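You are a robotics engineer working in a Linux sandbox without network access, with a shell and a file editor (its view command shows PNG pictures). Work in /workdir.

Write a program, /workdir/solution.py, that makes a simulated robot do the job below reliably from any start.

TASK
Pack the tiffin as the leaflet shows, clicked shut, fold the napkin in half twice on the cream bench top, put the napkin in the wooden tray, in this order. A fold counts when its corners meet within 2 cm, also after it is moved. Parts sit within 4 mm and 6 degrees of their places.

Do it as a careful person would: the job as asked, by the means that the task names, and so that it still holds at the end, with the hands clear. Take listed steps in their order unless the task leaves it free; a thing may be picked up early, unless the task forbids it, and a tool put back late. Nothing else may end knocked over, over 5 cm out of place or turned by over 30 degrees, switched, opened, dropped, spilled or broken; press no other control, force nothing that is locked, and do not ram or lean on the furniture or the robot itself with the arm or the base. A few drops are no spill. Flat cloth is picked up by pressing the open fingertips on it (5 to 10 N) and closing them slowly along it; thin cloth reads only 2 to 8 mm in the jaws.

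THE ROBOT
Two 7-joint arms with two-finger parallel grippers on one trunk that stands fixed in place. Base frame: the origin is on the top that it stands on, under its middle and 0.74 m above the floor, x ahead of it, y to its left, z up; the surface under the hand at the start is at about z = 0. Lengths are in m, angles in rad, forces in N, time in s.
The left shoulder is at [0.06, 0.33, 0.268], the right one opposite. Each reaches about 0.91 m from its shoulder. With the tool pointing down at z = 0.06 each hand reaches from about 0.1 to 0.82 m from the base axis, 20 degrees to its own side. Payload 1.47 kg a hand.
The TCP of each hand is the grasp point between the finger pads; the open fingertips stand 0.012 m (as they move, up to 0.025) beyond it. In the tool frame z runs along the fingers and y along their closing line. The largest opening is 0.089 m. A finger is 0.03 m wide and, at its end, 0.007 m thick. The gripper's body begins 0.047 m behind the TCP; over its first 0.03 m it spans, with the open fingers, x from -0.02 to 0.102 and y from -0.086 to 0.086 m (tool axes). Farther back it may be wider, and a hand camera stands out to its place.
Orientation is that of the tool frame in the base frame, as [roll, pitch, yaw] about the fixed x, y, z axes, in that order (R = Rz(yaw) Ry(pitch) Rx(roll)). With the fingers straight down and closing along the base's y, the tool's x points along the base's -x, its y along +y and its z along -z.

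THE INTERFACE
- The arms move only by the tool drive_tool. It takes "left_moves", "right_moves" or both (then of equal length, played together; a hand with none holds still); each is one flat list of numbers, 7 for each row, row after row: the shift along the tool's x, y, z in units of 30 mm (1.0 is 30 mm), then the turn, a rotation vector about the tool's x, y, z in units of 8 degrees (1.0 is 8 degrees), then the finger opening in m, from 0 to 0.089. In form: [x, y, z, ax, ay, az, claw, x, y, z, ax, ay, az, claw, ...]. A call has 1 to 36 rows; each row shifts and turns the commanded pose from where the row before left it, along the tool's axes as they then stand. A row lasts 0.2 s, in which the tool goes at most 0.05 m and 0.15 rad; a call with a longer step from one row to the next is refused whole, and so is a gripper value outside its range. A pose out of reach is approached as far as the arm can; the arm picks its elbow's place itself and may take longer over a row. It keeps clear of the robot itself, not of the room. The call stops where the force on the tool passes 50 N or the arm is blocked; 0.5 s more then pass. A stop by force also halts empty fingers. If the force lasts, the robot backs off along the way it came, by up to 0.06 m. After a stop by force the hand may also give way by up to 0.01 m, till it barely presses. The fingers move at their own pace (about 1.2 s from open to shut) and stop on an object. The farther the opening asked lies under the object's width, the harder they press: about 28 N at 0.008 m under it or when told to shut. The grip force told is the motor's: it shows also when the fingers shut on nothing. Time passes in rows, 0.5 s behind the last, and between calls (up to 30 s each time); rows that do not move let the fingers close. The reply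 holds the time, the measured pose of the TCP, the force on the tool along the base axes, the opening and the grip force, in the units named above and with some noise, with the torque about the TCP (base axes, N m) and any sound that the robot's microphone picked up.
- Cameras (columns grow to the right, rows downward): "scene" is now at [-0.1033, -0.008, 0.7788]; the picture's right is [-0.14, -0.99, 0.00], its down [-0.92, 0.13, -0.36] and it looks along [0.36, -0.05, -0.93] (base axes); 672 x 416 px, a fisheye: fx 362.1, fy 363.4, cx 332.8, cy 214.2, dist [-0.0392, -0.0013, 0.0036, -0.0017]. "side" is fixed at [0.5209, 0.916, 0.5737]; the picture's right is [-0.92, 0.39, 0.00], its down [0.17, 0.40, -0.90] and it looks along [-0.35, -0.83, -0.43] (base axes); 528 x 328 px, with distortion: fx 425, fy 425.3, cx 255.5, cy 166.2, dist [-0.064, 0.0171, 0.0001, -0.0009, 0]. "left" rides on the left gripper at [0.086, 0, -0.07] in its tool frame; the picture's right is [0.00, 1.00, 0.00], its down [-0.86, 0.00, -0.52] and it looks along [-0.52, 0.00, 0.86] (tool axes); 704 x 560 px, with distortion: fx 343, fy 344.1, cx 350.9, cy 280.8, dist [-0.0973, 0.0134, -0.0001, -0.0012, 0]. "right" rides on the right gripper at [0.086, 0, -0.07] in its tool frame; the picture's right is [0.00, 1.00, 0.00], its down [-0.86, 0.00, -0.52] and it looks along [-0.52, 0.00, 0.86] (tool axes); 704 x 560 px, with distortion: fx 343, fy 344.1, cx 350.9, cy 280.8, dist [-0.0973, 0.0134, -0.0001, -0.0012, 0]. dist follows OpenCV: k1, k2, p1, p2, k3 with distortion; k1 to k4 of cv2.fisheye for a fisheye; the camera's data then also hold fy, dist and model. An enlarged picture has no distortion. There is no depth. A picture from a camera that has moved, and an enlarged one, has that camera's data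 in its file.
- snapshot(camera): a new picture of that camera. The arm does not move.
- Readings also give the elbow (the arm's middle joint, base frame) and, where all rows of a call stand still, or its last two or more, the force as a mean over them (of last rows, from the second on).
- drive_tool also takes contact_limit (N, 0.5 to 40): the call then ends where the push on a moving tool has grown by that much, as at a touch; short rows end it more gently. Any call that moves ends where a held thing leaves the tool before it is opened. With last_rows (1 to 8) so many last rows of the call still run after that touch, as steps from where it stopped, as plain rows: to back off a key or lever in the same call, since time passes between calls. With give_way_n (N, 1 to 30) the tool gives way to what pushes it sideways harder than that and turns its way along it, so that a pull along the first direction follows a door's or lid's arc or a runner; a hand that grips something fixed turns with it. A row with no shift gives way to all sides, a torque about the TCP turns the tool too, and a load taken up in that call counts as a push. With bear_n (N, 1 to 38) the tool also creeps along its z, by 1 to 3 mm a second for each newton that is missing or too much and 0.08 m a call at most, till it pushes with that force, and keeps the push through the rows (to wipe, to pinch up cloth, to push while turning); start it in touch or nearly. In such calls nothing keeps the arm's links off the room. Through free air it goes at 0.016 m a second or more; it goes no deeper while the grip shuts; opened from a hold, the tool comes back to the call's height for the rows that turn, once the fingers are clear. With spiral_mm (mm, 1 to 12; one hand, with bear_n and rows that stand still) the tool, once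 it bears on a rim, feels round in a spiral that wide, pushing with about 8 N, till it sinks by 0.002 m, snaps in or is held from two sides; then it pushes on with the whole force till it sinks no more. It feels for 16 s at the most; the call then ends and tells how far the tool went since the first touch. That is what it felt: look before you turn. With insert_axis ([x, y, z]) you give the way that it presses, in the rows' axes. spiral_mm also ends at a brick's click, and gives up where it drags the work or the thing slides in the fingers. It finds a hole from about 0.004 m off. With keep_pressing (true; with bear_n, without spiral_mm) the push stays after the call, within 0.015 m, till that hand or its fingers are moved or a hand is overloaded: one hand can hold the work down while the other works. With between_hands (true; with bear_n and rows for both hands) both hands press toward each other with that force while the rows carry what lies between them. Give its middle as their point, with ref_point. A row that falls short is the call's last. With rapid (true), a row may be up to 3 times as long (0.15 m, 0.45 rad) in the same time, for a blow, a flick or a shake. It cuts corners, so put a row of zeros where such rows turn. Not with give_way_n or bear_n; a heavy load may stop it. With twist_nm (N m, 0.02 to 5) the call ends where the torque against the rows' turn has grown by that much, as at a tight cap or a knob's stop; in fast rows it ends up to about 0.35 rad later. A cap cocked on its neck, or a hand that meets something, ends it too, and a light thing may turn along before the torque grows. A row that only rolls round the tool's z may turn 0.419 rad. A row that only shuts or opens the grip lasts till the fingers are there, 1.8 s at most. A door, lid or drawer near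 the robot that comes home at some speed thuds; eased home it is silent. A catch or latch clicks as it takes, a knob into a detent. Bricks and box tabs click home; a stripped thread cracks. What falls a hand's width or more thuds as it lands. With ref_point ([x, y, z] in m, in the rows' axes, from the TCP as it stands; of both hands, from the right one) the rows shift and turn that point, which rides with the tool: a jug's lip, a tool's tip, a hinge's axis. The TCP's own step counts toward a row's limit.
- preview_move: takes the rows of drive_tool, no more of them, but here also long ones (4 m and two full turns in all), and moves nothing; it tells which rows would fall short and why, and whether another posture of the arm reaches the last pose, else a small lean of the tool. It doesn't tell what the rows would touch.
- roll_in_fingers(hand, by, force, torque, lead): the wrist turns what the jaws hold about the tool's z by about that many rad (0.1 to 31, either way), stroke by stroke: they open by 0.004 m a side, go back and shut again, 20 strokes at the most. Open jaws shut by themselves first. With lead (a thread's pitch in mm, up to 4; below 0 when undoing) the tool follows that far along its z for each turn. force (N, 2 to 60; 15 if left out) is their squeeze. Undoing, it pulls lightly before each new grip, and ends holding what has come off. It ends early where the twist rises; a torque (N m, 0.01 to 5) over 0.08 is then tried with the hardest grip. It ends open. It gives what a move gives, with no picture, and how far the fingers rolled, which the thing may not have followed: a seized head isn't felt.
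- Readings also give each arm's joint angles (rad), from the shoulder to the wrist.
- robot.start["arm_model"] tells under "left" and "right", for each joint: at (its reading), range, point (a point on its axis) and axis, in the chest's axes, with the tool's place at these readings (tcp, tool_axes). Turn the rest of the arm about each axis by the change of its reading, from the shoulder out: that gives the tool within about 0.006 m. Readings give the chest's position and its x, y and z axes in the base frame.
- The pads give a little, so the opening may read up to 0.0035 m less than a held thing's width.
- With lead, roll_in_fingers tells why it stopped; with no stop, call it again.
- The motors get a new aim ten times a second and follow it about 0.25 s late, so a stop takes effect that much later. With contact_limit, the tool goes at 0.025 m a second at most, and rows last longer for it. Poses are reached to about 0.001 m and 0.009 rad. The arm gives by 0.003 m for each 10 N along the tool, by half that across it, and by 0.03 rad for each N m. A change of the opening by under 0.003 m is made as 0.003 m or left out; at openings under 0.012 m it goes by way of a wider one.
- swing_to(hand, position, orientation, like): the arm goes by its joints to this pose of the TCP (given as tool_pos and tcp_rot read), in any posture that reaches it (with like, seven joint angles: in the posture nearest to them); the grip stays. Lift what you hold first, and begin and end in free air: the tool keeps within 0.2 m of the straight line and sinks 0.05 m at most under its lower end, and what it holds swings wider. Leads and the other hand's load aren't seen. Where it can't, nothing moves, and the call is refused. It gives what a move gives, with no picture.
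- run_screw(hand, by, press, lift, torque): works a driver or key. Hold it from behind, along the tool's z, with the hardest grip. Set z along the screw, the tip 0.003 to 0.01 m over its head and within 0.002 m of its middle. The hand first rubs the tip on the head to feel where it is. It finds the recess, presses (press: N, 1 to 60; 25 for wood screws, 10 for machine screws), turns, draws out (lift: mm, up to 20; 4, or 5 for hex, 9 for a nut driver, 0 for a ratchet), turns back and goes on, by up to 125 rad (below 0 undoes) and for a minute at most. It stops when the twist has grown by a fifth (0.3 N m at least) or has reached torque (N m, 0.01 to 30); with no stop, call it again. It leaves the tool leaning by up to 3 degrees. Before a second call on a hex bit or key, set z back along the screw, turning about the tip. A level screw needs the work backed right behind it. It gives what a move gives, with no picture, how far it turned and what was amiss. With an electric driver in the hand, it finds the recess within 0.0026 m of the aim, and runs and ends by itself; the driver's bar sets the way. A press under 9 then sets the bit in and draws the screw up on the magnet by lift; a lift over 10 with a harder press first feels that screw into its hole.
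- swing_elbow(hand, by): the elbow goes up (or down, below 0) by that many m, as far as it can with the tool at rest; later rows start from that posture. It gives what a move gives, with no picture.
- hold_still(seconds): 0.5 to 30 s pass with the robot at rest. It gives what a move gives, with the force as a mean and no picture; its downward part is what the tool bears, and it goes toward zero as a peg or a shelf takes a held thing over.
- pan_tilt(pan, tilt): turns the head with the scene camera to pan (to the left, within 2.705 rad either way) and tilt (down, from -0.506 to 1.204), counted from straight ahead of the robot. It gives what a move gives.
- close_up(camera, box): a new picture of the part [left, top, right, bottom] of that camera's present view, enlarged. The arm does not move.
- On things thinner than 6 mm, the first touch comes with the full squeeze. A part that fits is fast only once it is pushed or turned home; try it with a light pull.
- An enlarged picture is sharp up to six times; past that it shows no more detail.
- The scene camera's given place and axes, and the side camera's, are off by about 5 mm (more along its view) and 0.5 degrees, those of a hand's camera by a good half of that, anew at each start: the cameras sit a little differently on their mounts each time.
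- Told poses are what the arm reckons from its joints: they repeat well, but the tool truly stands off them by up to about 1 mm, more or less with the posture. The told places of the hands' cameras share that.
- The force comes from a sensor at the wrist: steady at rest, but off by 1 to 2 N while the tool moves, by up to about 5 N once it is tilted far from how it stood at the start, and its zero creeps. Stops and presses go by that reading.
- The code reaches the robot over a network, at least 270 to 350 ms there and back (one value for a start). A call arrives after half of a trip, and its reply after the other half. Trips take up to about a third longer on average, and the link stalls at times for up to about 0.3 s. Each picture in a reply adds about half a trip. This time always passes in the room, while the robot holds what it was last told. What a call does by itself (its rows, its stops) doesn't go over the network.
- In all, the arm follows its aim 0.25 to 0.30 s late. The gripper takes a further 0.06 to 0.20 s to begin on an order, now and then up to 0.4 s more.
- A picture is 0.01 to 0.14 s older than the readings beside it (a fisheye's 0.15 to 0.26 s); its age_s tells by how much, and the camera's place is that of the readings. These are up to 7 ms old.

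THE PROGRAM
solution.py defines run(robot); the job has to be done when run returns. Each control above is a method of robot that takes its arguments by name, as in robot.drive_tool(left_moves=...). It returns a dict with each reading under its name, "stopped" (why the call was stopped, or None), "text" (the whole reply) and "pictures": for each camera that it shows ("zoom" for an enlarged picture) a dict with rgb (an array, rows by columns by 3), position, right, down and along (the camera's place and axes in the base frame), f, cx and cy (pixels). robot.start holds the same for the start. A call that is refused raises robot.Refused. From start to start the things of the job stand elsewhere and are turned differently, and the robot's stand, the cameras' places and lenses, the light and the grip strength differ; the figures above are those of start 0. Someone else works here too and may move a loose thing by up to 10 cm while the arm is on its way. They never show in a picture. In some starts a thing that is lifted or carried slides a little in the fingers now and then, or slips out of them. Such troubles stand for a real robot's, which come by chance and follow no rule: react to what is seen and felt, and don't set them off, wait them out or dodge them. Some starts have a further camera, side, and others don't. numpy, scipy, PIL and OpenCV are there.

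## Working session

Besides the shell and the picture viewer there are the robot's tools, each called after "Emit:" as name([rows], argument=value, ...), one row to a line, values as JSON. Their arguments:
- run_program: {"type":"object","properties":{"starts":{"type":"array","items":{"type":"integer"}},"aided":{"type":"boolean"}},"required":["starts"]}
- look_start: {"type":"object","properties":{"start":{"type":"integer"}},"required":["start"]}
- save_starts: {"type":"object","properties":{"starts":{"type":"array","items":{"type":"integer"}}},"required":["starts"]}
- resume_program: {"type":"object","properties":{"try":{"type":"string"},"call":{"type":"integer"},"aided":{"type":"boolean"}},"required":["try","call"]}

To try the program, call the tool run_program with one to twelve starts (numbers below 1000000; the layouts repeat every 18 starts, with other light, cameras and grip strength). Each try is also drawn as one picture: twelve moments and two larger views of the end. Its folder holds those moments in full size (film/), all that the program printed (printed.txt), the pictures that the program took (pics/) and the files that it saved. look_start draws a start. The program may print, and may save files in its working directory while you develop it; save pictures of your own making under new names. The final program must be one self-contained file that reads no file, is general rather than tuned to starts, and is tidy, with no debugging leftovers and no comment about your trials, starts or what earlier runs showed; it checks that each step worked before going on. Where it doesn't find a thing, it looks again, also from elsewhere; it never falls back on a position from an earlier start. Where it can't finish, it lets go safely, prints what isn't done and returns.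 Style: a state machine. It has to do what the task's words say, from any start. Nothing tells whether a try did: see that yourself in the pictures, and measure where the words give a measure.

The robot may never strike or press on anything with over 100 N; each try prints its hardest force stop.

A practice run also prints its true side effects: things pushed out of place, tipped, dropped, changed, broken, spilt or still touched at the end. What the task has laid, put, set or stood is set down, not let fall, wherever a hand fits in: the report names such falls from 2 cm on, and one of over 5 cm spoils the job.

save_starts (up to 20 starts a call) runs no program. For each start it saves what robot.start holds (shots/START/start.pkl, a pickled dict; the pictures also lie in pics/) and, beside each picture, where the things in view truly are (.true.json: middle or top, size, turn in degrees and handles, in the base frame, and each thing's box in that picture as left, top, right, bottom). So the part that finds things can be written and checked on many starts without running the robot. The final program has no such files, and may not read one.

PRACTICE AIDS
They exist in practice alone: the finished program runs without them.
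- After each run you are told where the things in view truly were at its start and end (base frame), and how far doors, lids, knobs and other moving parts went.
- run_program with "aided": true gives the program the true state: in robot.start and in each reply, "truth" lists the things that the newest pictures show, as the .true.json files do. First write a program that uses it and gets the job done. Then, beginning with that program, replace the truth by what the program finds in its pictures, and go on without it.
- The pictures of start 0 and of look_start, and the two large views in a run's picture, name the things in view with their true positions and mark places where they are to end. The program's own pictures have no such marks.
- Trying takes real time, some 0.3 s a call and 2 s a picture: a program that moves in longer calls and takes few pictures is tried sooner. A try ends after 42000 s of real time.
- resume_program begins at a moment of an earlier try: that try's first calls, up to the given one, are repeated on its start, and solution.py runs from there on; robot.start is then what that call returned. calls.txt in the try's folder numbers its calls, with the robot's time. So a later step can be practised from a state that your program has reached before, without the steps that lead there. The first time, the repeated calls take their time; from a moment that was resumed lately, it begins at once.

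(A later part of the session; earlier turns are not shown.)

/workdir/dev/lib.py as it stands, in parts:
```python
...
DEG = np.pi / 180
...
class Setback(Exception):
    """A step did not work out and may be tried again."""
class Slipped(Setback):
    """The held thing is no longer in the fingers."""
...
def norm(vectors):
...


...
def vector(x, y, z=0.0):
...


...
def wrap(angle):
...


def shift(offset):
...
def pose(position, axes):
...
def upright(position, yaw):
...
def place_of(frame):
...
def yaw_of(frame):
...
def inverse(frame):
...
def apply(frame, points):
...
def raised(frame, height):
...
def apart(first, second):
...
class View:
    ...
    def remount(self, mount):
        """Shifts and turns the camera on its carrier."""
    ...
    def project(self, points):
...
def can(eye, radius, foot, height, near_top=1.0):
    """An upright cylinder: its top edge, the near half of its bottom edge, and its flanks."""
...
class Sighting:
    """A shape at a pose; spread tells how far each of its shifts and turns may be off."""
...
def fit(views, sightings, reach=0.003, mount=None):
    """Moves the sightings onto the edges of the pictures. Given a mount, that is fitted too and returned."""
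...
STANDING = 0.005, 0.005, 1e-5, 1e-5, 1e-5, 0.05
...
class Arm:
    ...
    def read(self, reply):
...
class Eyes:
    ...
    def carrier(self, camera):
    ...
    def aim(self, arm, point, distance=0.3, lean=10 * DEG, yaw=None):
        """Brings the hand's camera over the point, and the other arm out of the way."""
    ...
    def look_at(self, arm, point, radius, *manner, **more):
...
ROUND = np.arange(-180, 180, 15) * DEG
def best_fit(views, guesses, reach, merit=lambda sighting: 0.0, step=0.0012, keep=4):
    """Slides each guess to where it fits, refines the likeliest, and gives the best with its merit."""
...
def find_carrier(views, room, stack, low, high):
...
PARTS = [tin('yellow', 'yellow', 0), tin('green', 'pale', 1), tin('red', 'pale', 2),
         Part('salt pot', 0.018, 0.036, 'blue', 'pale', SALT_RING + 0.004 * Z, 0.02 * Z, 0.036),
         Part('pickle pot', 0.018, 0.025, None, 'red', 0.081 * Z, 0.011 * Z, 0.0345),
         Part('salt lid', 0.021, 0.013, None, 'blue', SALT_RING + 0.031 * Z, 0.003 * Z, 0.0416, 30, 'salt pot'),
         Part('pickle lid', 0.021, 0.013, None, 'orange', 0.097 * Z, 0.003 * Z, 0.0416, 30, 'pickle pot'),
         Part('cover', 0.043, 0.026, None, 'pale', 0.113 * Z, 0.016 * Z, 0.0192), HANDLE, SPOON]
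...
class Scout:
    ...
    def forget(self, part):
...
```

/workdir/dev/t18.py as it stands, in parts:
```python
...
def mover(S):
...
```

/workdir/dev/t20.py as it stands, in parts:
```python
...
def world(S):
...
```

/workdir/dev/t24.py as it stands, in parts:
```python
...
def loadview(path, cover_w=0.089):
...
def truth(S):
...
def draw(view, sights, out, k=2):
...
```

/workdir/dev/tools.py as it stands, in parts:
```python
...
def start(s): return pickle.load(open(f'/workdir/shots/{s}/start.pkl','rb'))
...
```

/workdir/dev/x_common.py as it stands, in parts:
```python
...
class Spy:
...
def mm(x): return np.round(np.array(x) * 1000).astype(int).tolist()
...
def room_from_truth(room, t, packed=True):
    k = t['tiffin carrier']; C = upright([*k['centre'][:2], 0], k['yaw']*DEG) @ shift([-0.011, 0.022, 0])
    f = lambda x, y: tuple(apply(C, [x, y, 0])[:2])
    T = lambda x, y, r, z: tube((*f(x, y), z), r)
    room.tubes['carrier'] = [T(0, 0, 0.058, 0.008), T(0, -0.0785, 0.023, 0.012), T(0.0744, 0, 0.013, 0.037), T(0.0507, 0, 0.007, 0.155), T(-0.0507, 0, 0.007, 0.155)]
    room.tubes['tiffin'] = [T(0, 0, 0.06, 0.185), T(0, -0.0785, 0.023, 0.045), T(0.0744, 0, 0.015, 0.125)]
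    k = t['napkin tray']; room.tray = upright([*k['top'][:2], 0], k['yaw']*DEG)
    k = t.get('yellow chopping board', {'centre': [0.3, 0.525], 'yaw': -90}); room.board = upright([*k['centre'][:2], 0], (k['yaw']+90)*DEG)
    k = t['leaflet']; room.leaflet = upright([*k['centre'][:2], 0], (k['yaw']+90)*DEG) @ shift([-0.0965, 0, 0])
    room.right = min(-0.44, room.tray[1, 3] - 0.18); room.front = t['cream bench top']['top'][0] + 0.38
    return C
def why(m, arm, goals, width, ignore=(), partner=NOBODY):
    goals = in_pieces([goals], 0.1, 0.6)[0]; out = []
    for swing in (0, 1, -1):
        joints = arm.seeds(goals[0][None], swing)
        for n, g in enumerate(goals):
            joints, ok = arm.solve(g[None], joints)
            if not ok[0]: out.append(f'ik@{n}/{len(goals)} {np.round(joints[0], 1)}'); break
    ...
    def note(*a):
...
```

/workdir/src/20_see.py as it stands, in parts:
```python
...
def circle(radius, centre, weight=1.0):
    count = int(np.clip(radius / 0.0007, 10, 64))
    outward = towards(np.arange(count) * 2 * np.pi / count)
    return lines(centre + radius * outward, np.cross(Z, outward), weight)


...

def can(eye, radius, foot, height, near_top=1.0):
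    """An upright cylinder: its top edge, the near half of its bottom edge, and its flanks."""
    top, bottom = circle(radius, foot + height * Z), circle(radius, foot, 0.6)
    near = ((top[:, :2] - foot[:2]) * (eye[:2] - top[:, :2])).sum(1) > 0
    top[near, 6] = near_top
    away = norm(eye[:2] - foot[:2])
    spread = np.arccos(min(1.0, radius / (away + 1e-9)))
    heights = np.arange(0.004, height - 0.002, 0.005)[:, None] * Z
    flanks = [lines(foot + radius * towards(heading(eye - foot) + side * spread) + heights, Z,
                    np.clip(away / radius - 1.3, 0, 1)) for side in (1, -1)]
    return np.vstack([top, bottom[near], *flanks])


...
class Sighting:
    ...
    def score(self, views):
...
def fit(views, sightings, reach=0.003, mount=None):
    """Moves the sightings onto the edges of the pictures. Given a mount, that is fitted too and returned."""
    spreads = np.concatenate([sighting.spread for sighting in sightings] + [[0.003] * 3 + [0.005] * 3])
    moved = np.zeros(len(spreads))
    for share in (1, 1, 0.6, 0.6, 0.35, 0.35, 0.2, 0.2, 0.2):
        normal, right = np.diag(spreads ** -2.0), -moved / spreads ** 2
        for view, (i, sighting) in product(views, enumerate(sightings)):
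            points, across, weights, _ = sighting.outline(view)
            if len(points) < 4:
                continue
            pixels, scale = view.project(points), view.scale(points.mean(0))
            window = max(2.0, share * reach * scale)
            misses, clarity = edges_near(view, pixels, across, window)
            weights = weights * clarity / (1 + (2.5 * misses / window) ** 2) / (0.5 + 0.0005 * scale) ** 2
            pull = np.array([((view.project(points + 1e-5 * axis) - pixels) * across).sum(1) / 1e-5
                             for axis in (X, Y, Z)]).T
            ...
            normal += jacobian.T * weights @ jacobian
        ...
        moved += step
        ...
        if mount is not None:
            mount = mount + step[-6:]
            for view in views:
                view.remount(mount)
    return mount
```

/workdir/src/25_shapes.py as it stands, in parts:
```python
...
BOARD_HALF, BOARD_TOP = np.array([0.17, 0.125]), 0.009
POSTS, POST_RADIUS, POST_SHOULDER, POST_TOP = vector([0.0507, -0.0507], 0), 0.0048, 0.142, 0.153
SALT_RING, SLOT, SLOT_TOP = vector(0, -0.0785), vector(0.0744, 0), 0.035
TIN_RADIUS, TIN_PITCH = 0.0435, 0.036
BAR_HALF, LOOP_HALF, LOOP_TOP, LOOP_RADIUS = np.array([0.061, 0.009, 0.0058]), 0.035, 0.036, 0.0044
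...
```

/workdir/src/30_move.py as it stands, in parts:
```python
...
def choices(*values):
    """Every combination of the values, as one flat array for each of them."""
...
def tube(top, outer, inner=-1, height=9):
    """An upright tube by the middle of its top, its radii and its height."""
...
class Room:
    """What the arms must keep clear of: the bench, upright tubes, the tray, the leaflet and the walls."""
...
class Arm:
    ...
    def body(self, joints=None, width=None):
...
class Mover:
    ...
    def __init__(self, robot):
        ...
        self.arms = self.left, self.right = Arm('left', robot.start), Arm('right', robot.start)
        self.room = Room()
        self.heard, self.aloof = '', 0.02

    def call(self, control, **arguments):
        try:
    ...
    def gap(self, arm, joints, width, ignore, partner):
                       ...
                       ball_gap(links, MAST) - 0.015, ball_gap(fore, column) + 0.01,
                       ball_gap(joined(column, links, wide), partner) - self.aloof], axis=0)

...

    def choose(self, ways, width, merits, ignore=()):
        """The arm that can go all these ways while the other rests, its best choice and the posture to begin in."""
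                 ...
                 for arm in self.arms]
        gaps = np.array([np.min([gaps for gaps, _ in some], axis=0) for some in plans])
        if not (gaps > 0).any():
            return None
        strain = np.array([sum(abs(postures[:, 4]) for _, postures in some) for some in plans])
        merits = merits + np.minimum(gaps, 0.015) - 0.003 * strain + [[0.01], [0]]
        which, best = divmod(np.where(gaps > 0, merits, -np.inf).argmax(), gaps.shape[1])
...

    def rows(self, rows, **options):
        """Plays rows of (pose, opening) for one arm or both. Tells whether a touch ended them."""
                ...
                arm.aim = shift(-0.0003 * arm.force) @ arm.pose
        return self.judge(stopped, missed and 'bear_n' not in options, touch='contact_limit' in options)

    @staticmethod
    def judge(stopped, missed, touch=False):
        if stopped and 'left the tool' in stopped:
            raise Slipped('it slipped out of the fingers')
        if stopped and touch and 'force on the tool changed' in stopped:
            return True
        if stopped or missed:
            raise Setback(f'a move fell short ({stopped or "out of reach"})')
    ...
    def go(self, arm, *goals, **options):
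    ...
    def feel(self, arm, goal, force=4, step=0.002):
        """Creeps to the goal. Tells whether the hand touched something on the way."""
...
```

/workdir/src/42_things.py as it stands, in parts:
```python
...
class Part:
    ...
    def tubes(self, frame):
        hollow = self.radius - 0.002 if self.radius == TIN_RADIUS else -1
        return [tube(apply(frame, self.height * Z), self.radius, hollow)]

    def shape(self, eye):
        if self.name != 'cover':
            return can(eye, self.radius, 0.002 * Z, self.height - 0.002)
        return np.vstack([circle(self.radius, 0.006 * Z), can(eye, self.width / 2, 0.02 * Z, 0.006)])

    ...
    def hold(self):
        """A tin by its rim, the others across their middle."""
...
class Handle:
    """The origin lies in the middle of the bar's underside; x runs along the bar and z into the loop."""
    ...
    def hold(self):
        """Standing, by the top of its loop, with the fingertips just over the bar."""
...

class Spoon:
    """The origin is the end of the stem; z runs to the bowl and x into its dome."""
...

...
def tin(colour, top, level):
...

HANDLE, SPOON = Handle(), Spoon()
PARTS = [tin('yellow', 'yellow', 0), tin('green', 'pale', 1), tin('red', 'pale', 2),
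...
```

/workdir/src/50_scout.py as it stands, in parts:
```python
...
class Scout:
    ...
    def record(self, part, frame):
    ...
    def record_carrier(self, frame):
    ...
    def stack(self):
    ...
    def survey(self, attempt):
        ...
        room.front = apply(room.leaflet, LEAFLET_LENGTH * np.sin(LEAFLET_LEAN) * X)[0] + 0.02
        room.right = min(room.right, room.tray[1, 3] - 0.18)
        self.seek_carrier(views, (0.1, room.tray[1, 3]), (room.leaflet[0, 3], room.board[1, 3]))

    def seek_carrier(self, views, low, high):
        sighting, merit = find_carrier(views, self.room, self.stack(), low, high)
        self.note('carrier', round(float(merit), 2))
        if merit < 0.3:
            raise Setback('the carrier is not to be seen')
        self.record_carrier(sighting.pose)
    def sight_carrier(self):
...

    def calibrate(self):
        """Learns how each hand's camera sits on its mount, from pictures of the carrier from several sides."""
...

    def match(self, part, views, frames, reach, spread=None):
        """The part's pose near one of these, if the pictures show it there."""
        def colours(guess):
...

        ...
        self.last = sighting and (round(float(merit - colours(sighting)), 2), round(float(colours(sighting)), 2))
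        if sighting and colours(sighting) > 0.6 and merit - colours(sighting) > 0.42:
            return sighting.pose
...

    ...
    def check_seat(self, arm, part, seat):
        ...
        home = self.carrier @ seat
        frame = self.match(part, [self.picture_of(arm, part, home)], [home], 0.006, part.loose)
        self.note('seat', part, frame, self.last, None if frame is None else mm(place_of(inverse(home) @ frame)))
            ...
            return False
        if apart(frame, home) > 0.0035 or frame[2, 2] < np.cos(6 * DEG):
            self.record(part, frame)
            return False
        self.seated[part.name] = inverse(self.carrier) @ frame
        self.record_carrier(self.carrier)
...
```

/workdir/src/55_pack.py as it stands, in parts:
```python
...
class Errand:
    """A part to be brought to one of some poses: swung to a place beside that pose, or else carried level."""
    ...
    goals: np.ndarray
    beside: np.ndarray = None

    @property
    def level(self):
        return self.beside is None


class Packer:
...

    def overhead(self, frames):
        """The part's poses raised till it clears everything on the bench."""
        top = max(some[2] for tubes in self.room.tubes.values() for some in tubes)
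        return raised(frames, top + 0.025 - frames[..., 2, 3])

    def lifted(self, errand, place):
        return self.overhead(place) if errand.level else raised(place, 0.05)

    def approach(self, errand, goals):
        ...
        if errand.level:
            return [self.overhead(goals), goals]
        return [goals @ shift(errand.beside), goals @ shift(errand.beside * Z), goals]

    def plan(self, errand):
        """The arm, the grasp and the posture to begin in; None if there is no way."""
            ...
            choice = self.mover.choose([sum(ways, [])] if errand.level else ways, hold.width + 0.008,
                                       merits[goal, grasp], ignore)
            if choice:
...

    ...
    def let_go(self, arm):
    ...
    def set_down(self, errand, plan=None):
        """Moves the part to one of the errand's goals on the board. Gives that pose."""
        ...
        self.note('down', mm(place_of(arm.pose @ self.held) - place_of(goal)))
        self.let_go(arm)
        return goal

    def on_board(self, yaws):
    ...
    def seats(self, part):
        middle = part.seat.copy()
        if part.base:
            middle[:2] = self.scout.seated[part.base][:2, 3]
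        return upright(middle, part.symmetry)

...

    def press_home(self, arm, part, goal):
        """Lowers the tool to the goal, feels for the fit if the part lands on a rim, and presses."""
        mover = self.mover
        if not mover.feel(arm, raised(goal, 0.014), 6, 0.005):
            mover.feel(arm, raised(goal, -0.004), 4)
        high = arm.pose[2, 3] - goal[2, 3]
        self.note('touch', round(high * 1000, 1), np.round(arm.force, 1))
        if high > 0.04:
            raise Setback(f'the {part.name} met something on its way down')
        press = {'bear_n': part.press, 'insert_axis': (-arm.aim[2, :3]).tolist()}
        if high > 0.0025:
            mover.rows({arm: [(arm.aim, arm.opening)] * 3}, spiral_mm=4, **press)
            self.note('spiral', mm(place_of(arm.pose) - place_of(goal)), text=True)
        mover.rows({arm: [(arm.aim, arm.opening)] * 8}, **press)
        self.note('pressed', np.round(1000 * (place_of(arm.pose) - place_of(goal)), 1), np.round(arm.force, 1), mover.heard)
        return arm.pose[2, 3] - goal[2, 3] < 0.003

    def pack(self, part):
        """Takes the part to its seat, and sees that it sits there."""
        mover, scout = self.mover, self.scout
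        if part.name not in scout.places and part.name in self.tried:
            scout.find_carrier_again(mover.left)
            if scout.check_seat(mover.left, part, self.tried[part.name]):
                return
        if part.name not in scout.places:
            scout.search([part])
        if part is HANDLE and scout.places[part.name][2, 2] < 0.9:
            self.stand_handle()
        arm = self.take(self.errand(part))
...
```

View /workdir/v/a.png

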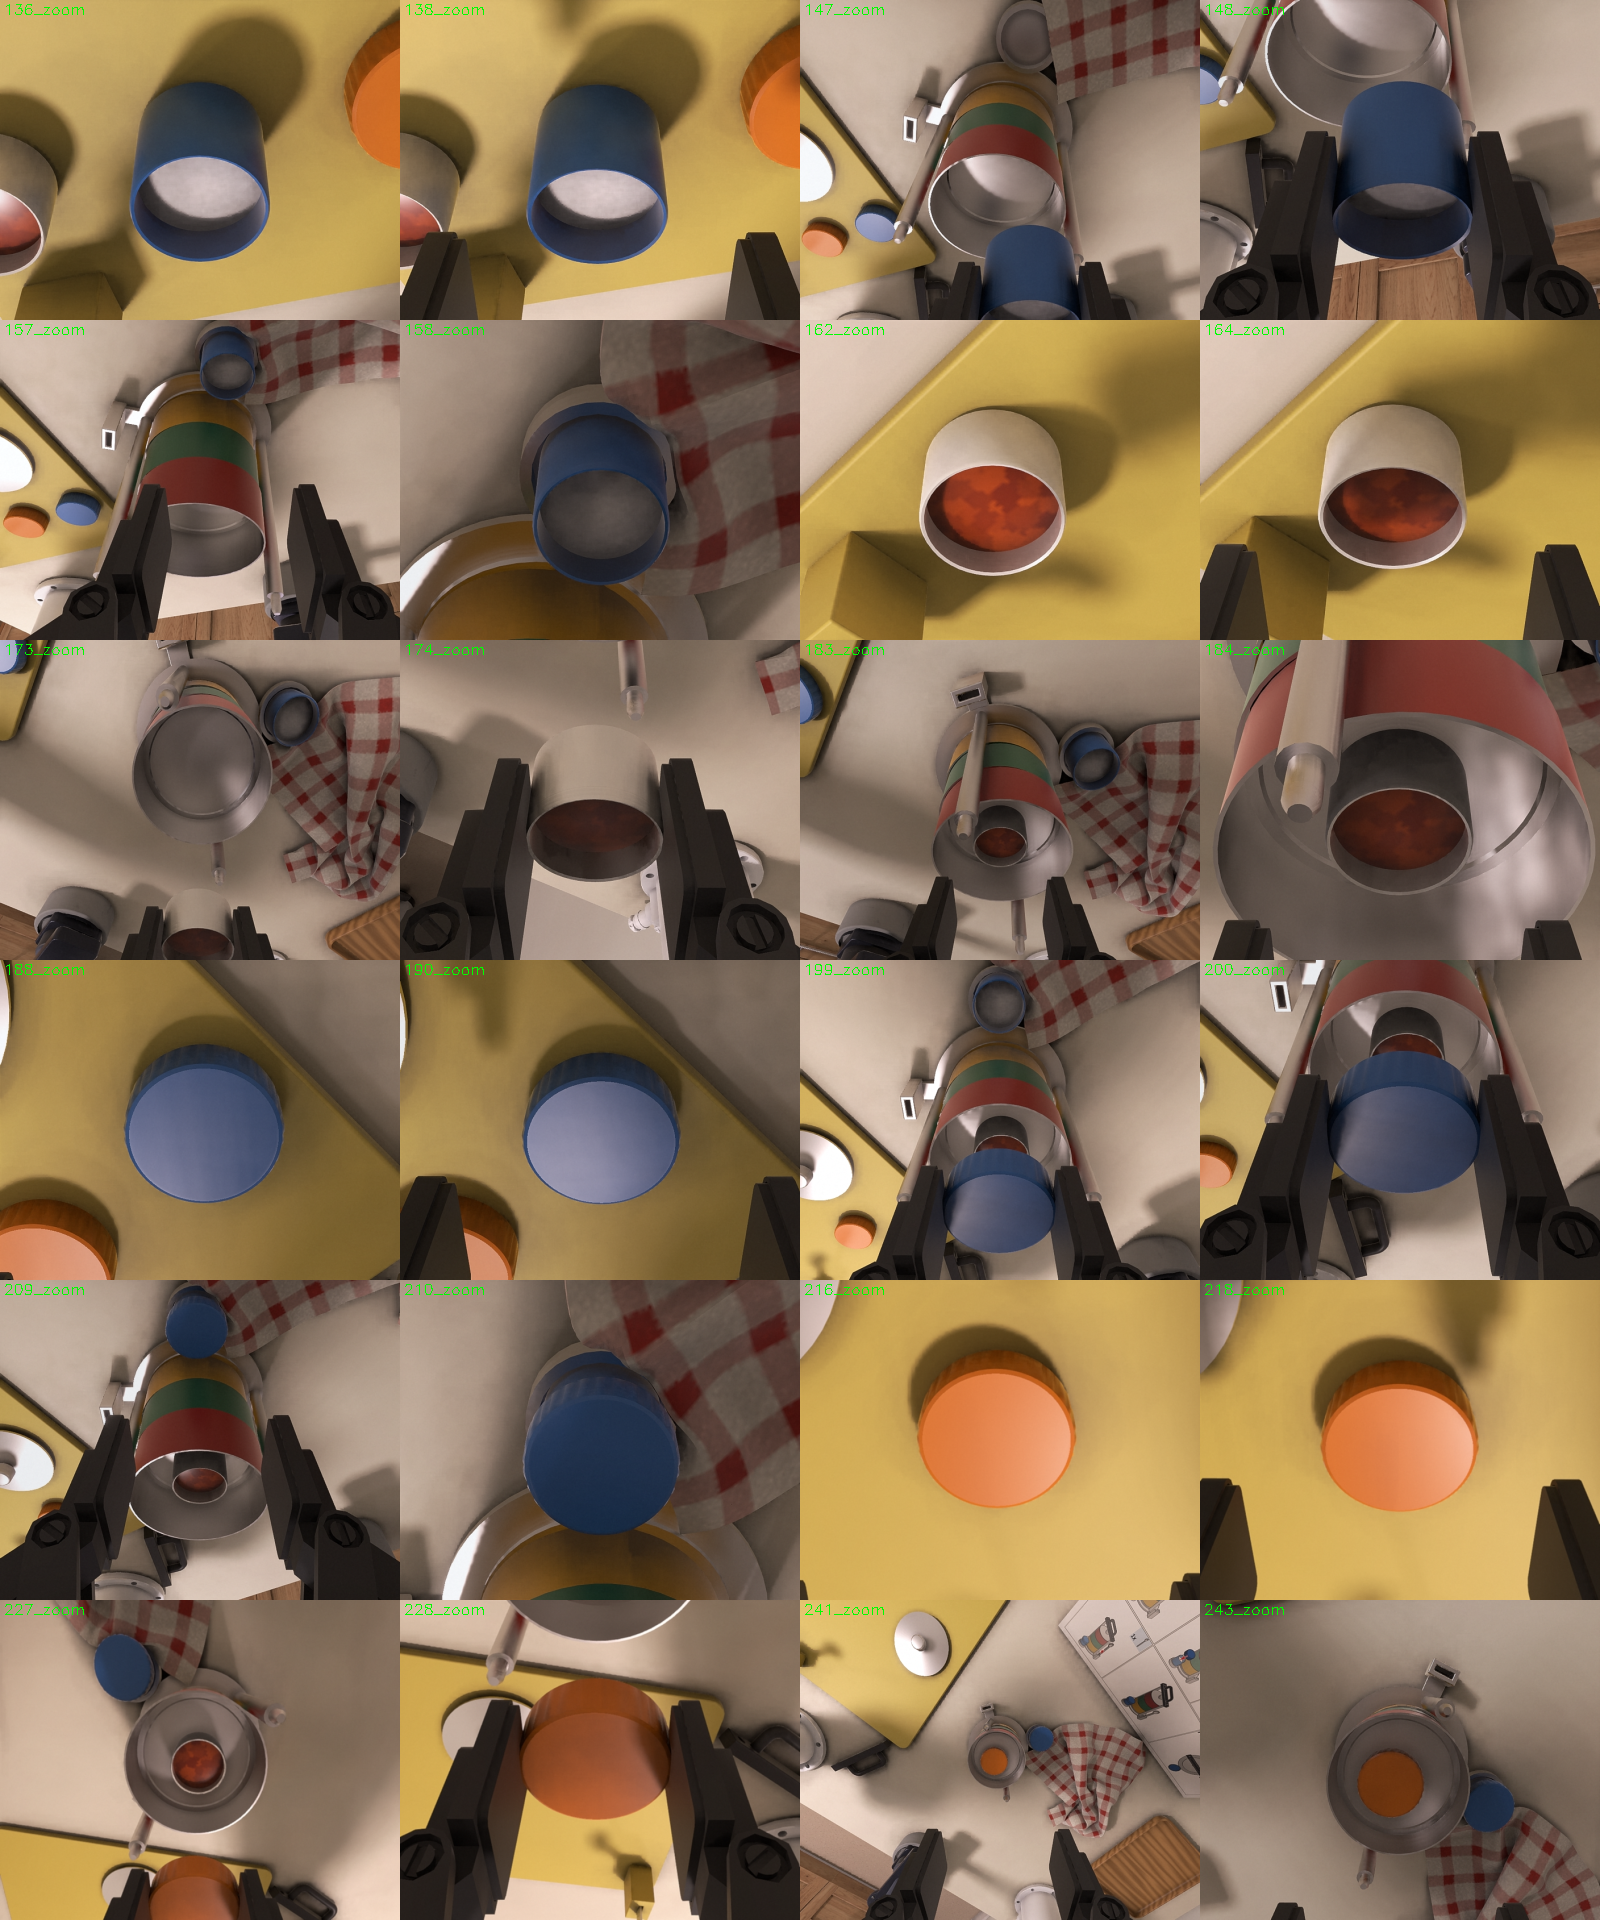

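```bash
cd /workdir && cat > dev/t26.py <<'E'
exec(open('/workdir/dev/t24.py').read().split("if __name__")[0])
t = truth(4); R = '/workdir/runs/079_start4/pics/'; mount = np.array([2.7, 0.3, -4.1, -0.3, -6.4, -3]) / 1000
ims = []
for name, n, r, top, h, held in (('salt pot', '138', 0.0176, 0.0176, 0.036, '148'), ('pickle pot', '164', 0.0176, 0.0176, 0.025, '174'), ('salt lid', '190', 0.0208, 0.0198, 0.013, '200')):
    c = np.array([*t[name]['centre'][:2], 0.009]) + (0, -0.0007, 0)
    v = loadview(R + n + '_zoom', 0.055); v.remount(mount)
    def shape(eye):
        o = can(eye, r, 0.000 * Z, h); k = o[:, 2] > h - 1e-4; o[k, :2] *= top / r; return o
    s = Sighting(shape, shift(c), STANDING); fit([v], [s], 0.002); print(name, (place_of(s.pose) - c) * 1000)
    draw(v, [s], '/workdir/v/b.png', 2); im = cv2.imread('/workdir/v/b.png'); p = (v.project(c + h / 2 * Z) * 2).astype(int); ims.append(im[max(p[1] - 400, 0):, max(p[0] - 310, 0):][:800, :620])
cv2.imwrite('/workdir/v/c.png', np.hstack(ims))
E
python3 dev/t26.py
```

```text
salt pot [ 0.5 -0.2 -0. ]
pickle pot [-0.3 -0.1 -0. ]
salt lid [-0.1  0.1 -0. ]
```

View /workdir/v/c.png

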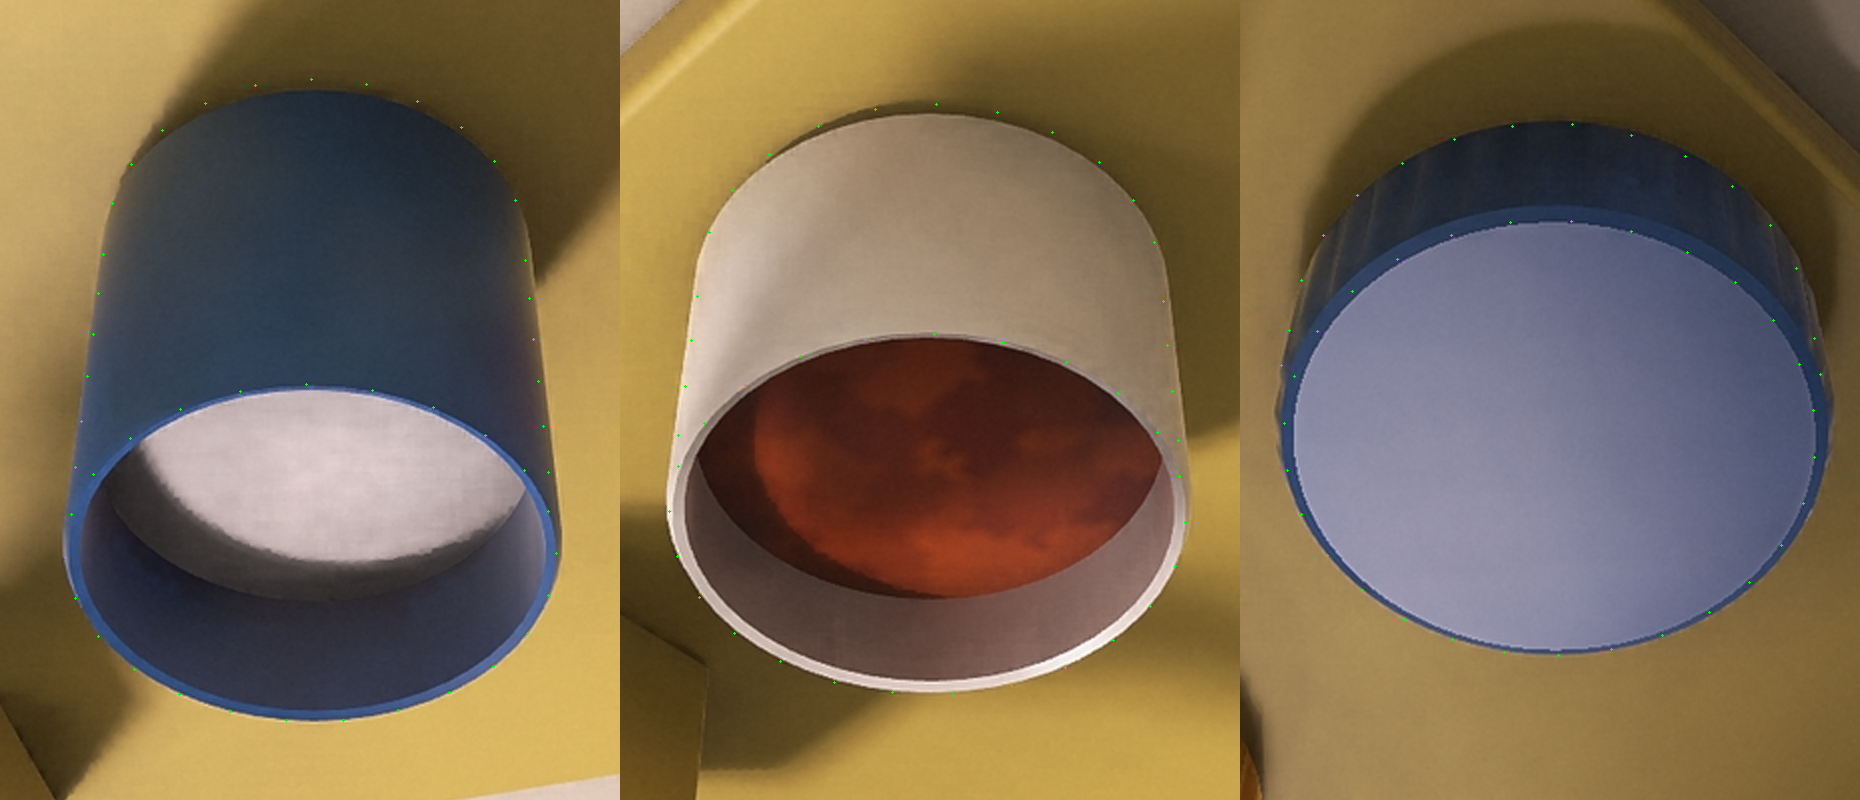

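```bash
cd /workdir && cat > dev/t27.py <<'E'
exec(open('/workdir/dev/t18.py').read().split("if __name__")[0])
for S in range(18):
    m, t = mover(S); B = inverse(m.room.board); k = t.get('tiffin spoon'); c = t['tiffin carrier']
    print(S, 'board', mm(place_of(m.room.board)[:2]), round(yaw_of(m.room.board) / DEG), 'spoon', k and (mm(apply(B, k['centre'])[:2]), k['yaw']), 'carrier', mm(apply(B, c['centre'])[:2]), c['yaw'], 'relbow', m.robot.start['right_elbow'][1], [(n, mm(apply(B, t[n]['centre'])[:2])) for n in t if 'shirt' in n])
E
python3 dev/t27.py; cat dev/t20.py
```

```text
0 board [352, 175] 0 spoon ([-143, 95], -90.0) carrier [-15, -275] -47.0 relbow -0.5049 []
1 board [345, 272] -2 spoon ([-142, 95], -92.0) carrier [-65, -245] -91.0 relbow -0.3311 []
2 board [300, 525] 0 spoon ([-91, 45], -90.0) carrier [28, -344] -31.0 relbow -0.265 []
3 board [300, 525] 0 spoon ([-91, 45], -90.0) carrier [34, -327] -71.0 relbow -0.282 []
4 board [352, 275] 0 spoon ([-143, 95], -90.0) carrier [-24, -263] 55.0 relbow -0.3448 []
5 board [300, 525] 0 spoon ([-96, 43], -94.0) carrier [-29, -337] -104.0 relbow -0.224 []
6 board [344, 174] 0 spoon ([-143, 96], -90.0) carrier [-19, -252] 115.0 relbow -0.521 []
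7 board [300, 525] 0 spoon ([-91, 45], -90.0) carrier [70, -308] 174.0 relbow -0.262 []
8 board [300, 525] 0 spoon ([-101, 41], -88.0) carrier [11, -278] 177.0 relbow -0.2789 []
9 board [300, 525] 0 spoon ([-87, 53], -92.0) carrier [64, -311] -26.0 relbow -0.2702 []
10 board [351, 274] 1 spoon ([-142, 96], -89.0) carrier [1, -261] -10.0 relbow -0.333 []
11 board [352, 275] 0 spoon ([-143, 95], -90.0) carrier [-28, -262] -7.0 relbow -0.317 []
12 board [352, 275] 0 spoon ([-143, 95], -90.0) carrier [30, -275] 0.0 relbow -0.3849 []
13 board [300, 525] 0 spoon ([-91, 45], -90.0) carrier [67, -308] 0.0 relbow -0.2752 []
14 board [300, 525] 0 spoon ([-91, 45], -90.0) carrier [15, -326] -96.0 relbow -0.2761 []
15 board [300, 525] 0 spoon ([-91, 45], -90.0) carrier [64, -296] 69.0 relbow -0.2359 []
16 board [300, 525] 0 spoon ([-91, 45], -90.0) carrier [52, -341] -24.0 relbow -0.2671 []
17 board [300, 525] 0 spoon ([-141, 95], -90.0) carrier [9, -275] -102.0 relbow -0.2839 []
# offline: plan every part in every layout from the truth
from sv import *
import os
exec(open('/workdir/dev/x_common.py').read())
class R:
    Refused=Exception
    def __init__(s,S): s.start=start(S)
def world(S):
    m=Mover(R(S)); t=truth0(S); C=room_from_truth(m.room,t); del m.room.tubes['tiffin']; m.room.front=apply(m.room.leaflet,0.15*X)[0]+0.02
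    k=Scout(m,None); p=Packer(m,None,k); k.record_carrier(C); m.rest=lambda a:None
    for part in PARTS:
        q=t.get({'cover':'steel cover','handle':'carrying handle','spoon':'tiffin spoon'}.get(part.name,part.name))
        if q is None: print('[no',part.name,']',end=''); continue
        if part is HANDLE: f=upright([*q['centre'][:2],0],q['yaw']*DEG)@LYING@shift(-0.0185*Z); f[2,3]=q['centre'][2]+0.003
        elif part is SPOON: f=upright([*q['centre'][:2],0.013],(q['yaw']+90)*DEG)@shift(-0.005*X)
        else: f=shift([*q['centre'][:2],0.009])
        k.record(part,f)
    return m,k,p,t

if __name__=='__main__':
  for S in map(int,sys.argv[1:]):
    m,k,p,t=world(S); print(S,end=' ')
    def show(errand,plan=None):
        plan=plan or p.plan(errand); part=errand.part
        if not plan: print(f'{part.name}:FAIL',end=' '); return errand.goals[0]
        arm,g,post=plan; a=k.places[part.name]@g
        print(f'{part.name[:2]}:{arm.name[0]}{yaw_of(a)/DEG:.0f}'+(f'/{np.arccos(-a[2,2])/DEG:.0f}' if a[2,2]>-0.999 else '')+'F'*int(abs(post[4])>1.6),end=' ')
        return errand.goals[len(errand.goals)//2*(len(errand.goals)>30)]
    p.set_down=show
    for part in PARTS:
        if part is HANDLE: p.stand_handle()
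        if part in (HANDLE,SPOON) or os.environ.get('ALL'): show(p.errand(part))
        k.forget(part); k.seated[part.name]=shift(part.seat); k.record_carrier(k.carrier)
    print(flush=True)
```

```bash
cd /workdir && python3 - <<'E'
import re
def sub(path, old, new, count=1):
    s = open(path).read(); assert old in s, (path, old); open(path, 'w').write(s.replace(old, new, count))
sub('src/25_shapes.py', 'TIN_RADIUS, TIN_PITCH = 0.0435', 'TIN_RADIUS, TIN_PITCH = 0.043')
sub('src/20_see.py', '''def can(eye, radius, foot, height, near_top=1.0):
    """An upright cylinder: its top edge, the near half of its bottom edge, and its flanks."""
    top, bottom = circle(radius, foot + height * Z), circle(radius, foot, 0.6)
    near = ((top[:, :2] - foot[:2]) * (eye[:2] - top[:, :2])).sum(1) > 0
    top[near, 6] = near_top
''', '''def can(eye, radius, foot, height, bevel=0.0003):
    """An upright cylinder: its top edge, the near half of its bottom edge, and its flanks."""
    top, bottom = circle(radius - bevel, foot + height * Z), circle(radius, foot, 0.6)
    near = ((bottom[:, :2] - foot[:2]) * (eye[:2] - bottom[:, :2])).sum(1) > 0
''')
sub('src/20_see.py', "count = int(np.clip(radius / 0.0007, 10, 64))", "count = int(np.clip(radius / 0.0005, 10, 64))")
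sub('src/42_things.py', '''        if self.name != 'cover':
            return can(eye, self.radius, 0.002 * Z, self.height - 0.002)
''', '''        if self.base:
            return can(eye, self.radius, 0 * Z, self.height, 0.0014)
        if self.name != 'cover':
            return can(eye, self.radius, 0.0016 * Z, self.height - 0.0016)
''')
sub('src/42_things.py', "hollow = self.radius - 0.002 if self.radius == TIN_RADIUS else -1", "hollow = self.radius - 0.0015 if self.tips[1] else -1")
sub('src/42_things.py', '''class Spoon:''', '''class Tiffin(Handle):
    """The closed tiffin, known and held by its handle."""
    name = 'carrier'

    def tubes(self, frame):
        return super().tubes(frame) + [tube(place_of(frame), 0.058)]


class Spoon:''')
sub('src/42_things.py', "HANDLE, SPOON = Handle(), Spoon()", "HANDLE, TIFFIN, SPOON = Handle(), Tiffin(), Spoon()")
# mover
sub('src/30_move.py', '''        self.room = Room()
        self.heard, self.aloof = '', 0.02
''', '''        self.room = Room()
        self.room.right = min(self.room.right, self.right.body()[:, 1].min() - 0.08)
        self.heard = ''
''')
sub('src/30_move.py', "partner) - self.aloof]", "partner) - 0.02]")
sub('src/30_move.py', "- 0.003 * strain + [[0.01], [0]]", "- 0.003 * strain + [[0.05], [0]]")
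sub('src/30_move.py', '''        return self.judge(stopped, missed and 'bear_n' not in options, touch='contact_limit' in options)

    @staticmethod
    def judge(stopped, missed, touch=False):
        if stopped and 'left the tool' in stopped:
            raise Slipped('it slipped out of the fingers')
        if stopped and touch and 'force on the tool changed' in stopped:
            return True
''', '''        return self.judge(stopped, missed and 'bear_n' not in options, options)

    @staticmethod
    def judge(stopped, missed, options=()):
        if stopped and 'left the tool' in stopped:
            raise Slipped('it slipped out of the fingers')
        if stopped and ('spiral_mm' in options or 'contact_limit' in options and 'tool changed' in stopped):
            return True
''')
# scout
sub('src/50_scout.py', '''        room.right = min(room.right, room.tray[1, 3] - 0.18)
        self.seek_carrier(views, (0.1, room.tray[1, 3]), (room.leaflet[0, 3], room.board[1, 3]))

    def seek_carrier(self, views, low, high):
        sighting, merit = find_carrier(views, self.room, self.stack(), low, high)
        self.note('carrier', round(float(merit), 2))
        if merit < 0.3:
''', '''        room.right = min(-0.44, room.tray[1, 3] - 0.18)
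        self.seek_carrier(views, (0.1, room.tray[1, 3]), (room.leaflet[0, 3], room.board[1, 3]))

    def seek_carrier(self, views, low, high):
        sighting, merit = find_carrier(views, self.room, self.stack(), low, high)
        self.note('carrier', round(float(merit), 2))
        if merit < (0.2 if len(views) > 1 else 0.3):
''')
s = open('src/50_scout.py').read()
a, b = s.index('    def calibrate(self):'), s.index('    def match(')
s = s[:a] + '''    def calibrate(self, arm, yaws):
        """Learns how the hand's camera sits on its mount, from pictures of the carrier from several sides."""
        views = [self.eyes.look_at(arm, place_of(self.carrier) + 0.05 * Z, 0.11, distance, lean * DEG, yaw * DEG)
                 for yaw, distance, lean in zip(yaws, (0.26, 0.33, 0.26), (25, 8, 25))]
        alone = [best_fit([view], [self.sight_carrier()], 0.016)[0] for view in views]
        effects = np.vstack([np.c_[np.eye(2), -view.carrier[:2, :2]] for view in views])
        rough = np.linalg.lstsq(effects, np.ravel([one.pose[:2, 3] for one in alone]), rcond=0.05)[0]
        sighting, mount = alone[1], self.eyes.mounts[arm.name] + [*rough[2:], 0, 0, 0, 0]
        sighting.pose[:2, 3] = rough[:2]
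        for reach in (0.004, 0.0025):
            mount = fit(views, [sighting], reach, mount)
        self.note('mount', mm(rough[2:]), mm(mount), [round(float(sighting.score([view])), 2) for view in views])
        if min(sighting.score([view]) for view in views) < 0.4:
            raise Setback('the pictures of the carrier do not agree')
        self.eyes.mounts[arm.name] = mount
        self.record_carrier(sighting.pose)

''' + s[b:]
s = s.replace('''    def match(self, part, views, frames, reach, spread=None):''', '''    def match(self, part, views, frames, reach, spread=None, coloured=0.6):''')
s = s.replace("colours(sighting) > 0.6 and", "colours(sighting) > coloured and")
s = s.replace("[home], 0.006, part.loose)", "[home], 0.008, part.loose, 0.3)")
s = s.replace('''        if apart(frame, home) > 0.0035 or frame[2, 2] < np.cos(6 * DEG):
            self.record(part, frame)
            return False
''', '''        astray = apart(frame, self.carrier @ shift(part.seat))
        if astray > 0.0033 or frame[2, 2] < np.cos(6 * DEG):
            self.seated.pop(part.base, None)
            self.record_carrier(self.carrier)
            self.record(part, frame)
            return False
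''')
open('src/50_scout.py', 'w').write(s)
sub('src/20_see.py', '''    for share in (1, 1, 0.6, 0.6, 0.35, 0.35, 0.2, 0.2, 0.2):
''', '''    for share in (1, 1, 0.6, 0.6, 0.35, 0.35, 0.2, 0.2, 0.2):
        for view in views if mount is not None else ():
            view.remount(mount)
''')
sub('src/20_see.py', '''            mount = mount + step[-6:]
            for view in views:
                view.remount(mount)
''', '''            mount = mount + step[-6:]
''')
# packer
s = open('src/55_pack.py').read()
s = s.replace('''    beside: np.ndarray = None

''', '''    beside: np.ndarray = None
    height: float = None    # at which it is carried, if not over everything

''', 1)
s = s.replace('''    def overhead(self, frames):
        """The part's poses raised till it clears everything on the bench."""
        top = max(some[2] for tubes in self.room.tubes.values() for some in tubes)
        return raised(frames, top + 0.025 - frames[..., 2, 3])
''', '''    def overhead(self, frames, height=None):
        """The poses raised to this height, or else till they clear everything on the bench."""
        height = height or max(some[2] for tubes in self.room.tubes.values() for some in tubes) + 0.025
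        return raised(frames, height - frames[..., 2, 3])
''')
s = s.replace("return self.overhead(place) if", "return self.overhead(place, errand.height) if").replace("[self.overhead(goals), goals]", "[self.overhead(goals, errand.height), goals]")
s = s.replace('''        if part.base:
            middle''', '''        if part.base in self.scout.seated:
            middle''')
a, b = s.index('    def press_home('), s.index('    def pack(')
s = s[:a] + '''    def press_home(self, arm, part, goal):
        """Lowers the tool to the goal, feels for the fit if the part lands on a rim, and presses."""
        mover = self.mover
        if not mover.feel(arm, raised(goal, 0.014), 6, 0.005):
            self.note('hover', np.round(1000 * (place_of(arm.pose) - place_of(goal)), 1))
            arm.aim = arm.pose
            mover.feel(arm, raised(goal, -0.004), 4)
        high = arm.pose[2, 3] - goal[2, 3]
        self.note('touch', np.round(1000 * (place_of(arm.pose) - place_of(goal)), 1), np.round(arm.force, 1), mover.heard)
        if high > 0.04:
            raise Setback(f'the {part.name} met something on its way down')
        press = {'bear_n': part.press, 'insert_axis': (-arm.aim[2, :3]).tolist()}
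        if high > 0.0025:
            mover.rows({arm: [(arm.aim, arm.opening)] * 3}, spiral_mm=4, **press)
            self.note('spiral', mm(place_of(arm.pose) - place_of(goal)), text=True)
        mover.rows({arm: [(arm.aim, arm.opening)] * 8}, **press)
        self.note('pressed', np.round(1000 * (place_of(arm.pose) - place_of(goal)), 1), np.round(arm.force, 1), mover.heard)
        return arm.pose[2, 3] - goal[2, 3] < 0.003

    def centre_pot(self, arm, part):
        """Moves the pot, by the lid that is on it, to the middle of its tin."""
        astray = (apply(self.scout.carrier, part.seat) - place_of(arm.pose @ self.held)) * [1, 1, 0]
        if norm(astray) > 0.0012:
            self.mover.go(arm, raised(arm.pose, 0.004), shift(astray + 0.004 * Z) @ arm.pose, step=0.003)
            self.mover.feel(arm, raised(arm.aim, -0.008), 3)
            self.note('centred', mm(astray))

''' + s[b:]
s = s.replace('''        self.let_go(arm)
        mover.go(arm, self.overhead(arm.aim))
''', '''        if home and part.name == 'pickle lid':
            self.centre_pot(arm, part)
        self.let_go(arm)
        mover.go(arm, self.overhead(arm.aim))
''')
s += '''
    def park(self):
        """Carries the tiffin to the board, turned so that a hand can put the spoon in."""
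        scout, start, seat = self.scout, self.scout.carrier, self.scout.seated['handle']
        x, y, yaw = choices((0.07, 0.02), (0.04, -0.01), ROUND)
        sites = self.room.board @ upright(vector(x, y, BOARD_TOP), yaw)
        for site in sites[np.argsort(abs(wrap(yaw_of(sites) - yaw_of(start))) - 15 * (x + y))]:
            scout.record_carrier(site)
            suits = 'spoon' in scout.seated or self.plan(self.errand(SPOON), 0.006)
            scout.record_carrier(start)
            scout.record(TIFFIN, start @ seat)
            errand = Errand(TIFFIN, TIFFIN.hold(), site[None] @ seat, height=POST_SHOULDER + 0.03)
            plan = suits and self.plan(errand)
            if plan:
                self.note('site', mm(place_of(site)), round(yaw_of(site) / DEG))
                return scout.record_carrier(self.set_down(errand, plan) @ inverse(seat))
        raise Setback('the hands find no way to move the tiffin')
'''
s = s.replace("    def plan(self, errand):", "    def plan(self, errand, clearance=0.0):").replace("merits[goal, grasp], ignore)", "merits[goal, grasp], ignore, clearance)")
open('src/55_pack.py', 'w').write(s)
sub('src/30_move.py', "def choose(self, ways, width, merits, ignore=()):", "def choose(self, ways, width, merits, ignore=(), clearance=0.0):")
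sub('src/30_move.py', '''axis=0) for some in plans])
        if not (gaps > 0).any():''', '''axis=0) for some in plans]) - clearance
        if not (gaps > 0).any():''')
sub('dev/x_common.py', "k = t.get('yellow chopping board', {'centre': [0.3, 0.525], 'yaw': -90})", "k = t.get('yellow chopping board', {'centre': [0.35, 0.475] if t.get('tiffin spoon', {'centre': [1]})['centre'][0] > 0.18 else [0.3, 0.525], 'yaw': -90})")
sub('dev/t20.py', "        if part in (HANDLE,SPOON) or", "        if part is SPOON:\n            t0=time.time(); p.note=lambda *a: print(*a,end=' '); p.park(); print(f'({time.time()-t0:.0f}s)',end=' '); k.places.pop('carrier')\n        if part in (HANDLE,SPOON) or")
sub('dev/t20.py', "import os", "import os,time")
E
dev/build.sh; cd dev; (python3 t20.py 0 1 2 3 4 5 6 7 8 > /tmp/a.txt 2>&1 &  python3 t20.py 9 10 11 12 13 14 15 16 17 > /tmp/b.txt 2>&1; wait); cat /tmp/a.txt /tmp/b.txt | cut -c1-250
```

```text
0 ha:l152/9F ha:l0 Traceback (most recent call last):
  File "/workdir/dev/t20.py", line 33, in <module>
    t0=time.time(); p.note=lambda *a: print(*a,end=' '); p.park(); print(f'({time.time()-t0:.0f}s)',end=' '); k.places.pop('carrier')
                                                         ~~~~~~^^
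  File "/workdir/dev/lib.py", line 1726, in park
    raise Setback('the hands find no way to move the tiffin')
lib.Setback: the hands find no way to move the tiffin
9 ha:l145/15F ha:l0 Traceback (most recent call last):
  File "/workdir/dev/t20.py", line 33, in <module>
    t0=time.time(); p.note=lambda *a: print(*a,end=' '); p.park(); print(f'({time.time()-t0:.0f}s)',end=' '); k.places.pop('carrier')
                                                         ~~~~~~^^
  File "/workdir/dev/lib.py", line 1726, in park
    raise Setback('the hands find no way to move the tiffin')
lib.Setback: the hands find no way to move the tiffin
```

```bash
cd /workdir/dev && cat > t28.py <<'E'
from t20 import *
for S in map(int, sys.argv[1:]):
    m,k,p,t=world(S)
    for part in PARTS[:-1]: k.forget(part); k.seated[part.name]=shift(part.seat)
    start, seat = k.carrier, k.seated['handle']; print(S, 'yaw', round(yaw_of(start)/DEG))
    for x, y in ((0.07, 0.04), (0.02, -0.01)):
      out = []
      for yaw in ROUND[::2]:
        site = m.room.board @ upright(vector(x, y, BOARD_TOP), yaw); k.record_carrier(site)
        best = max([c for c in (0, 0.001, 0.002, 0.004, 0.006) if p.plan(p.errand(SPOON), c)], default=None); pl = best is not None and p.plan(p.errand(SPOON), best)
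        k.record_carrier(start); k.record(TIFFIN, start @ seat)
        out.append(f"{yaw/DEG:.0f}:{'-' if best is None else int(best*1000)}{'F' if pl and abs(pl[2][4])>1.6 else ''}{'T' if p.plan(Errand(TIFFIN, TIFFIN.hold(), site[None] @ seat, height=POST_SHOULDER + 0.03)) else ''}")
      print('  ', x, y, *out, flush=True)
E
(python3 t28.py 0 1 > /tmp/a.txt 2>&1 &  python3 t28.py 9 17 > /tmp/b.txt 2>&1; wait); cat /tmp/a.txt /tmp/b.txt | cut -c1-250
```

```text
0 yaw -47
   0.07 0.04 -180:2T -150:2T -120:0T -90:-T -60:-T -30:-T 0:2T 30:2T 60:2T 90:-T 120:2T 150:2T
   0.02 -0.01 -180:2T -150:2T -120:2T -90:-T -60:-T -30:2T 0:2T 30:2T 60:-T 90:-T 120:2T 150:2T
1 yaw -91
   0.07 0.04 -180:2T -150:2T -120:-T -90:-T -60:2T -30:2T 0:2T 30:2T 60:-T 90:-T 120:2T 150:2T
   0.02 -0.01 -180:2T -150:-T -120:-T -90:-T -60:2T -30:2T 0:2T 30:2T 60:-T 90:-T 120:2T 150:2T
9 yaw -26
   0.07 0.04 -180:2T -150:2T -120:2T -90:0T -60:2T -30:2T 0:2T 30:-T 60:-T 90:-T 120:-T 150:2T
   0.02 -0.01 -180:2T -150:2T -120:2T -90:-T -60:-T -30:2T 0:2T 30:2T 60:-T 90:-T 120:2T 150:2T
17 yaw -102
   0.07 0.04 -180:2T -150:2T -120:2T -90:2T -60:2T -30:2T 0:2T 30:2T 60:-T 90:-T 120:2T 150:2T
   0.02 -0.01 -180:2T -150:2T -120:2T -90:-T -60:-T -30:2T 0:2T 30:2T 60:-T 90:-T 120:2T 150:2T
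```

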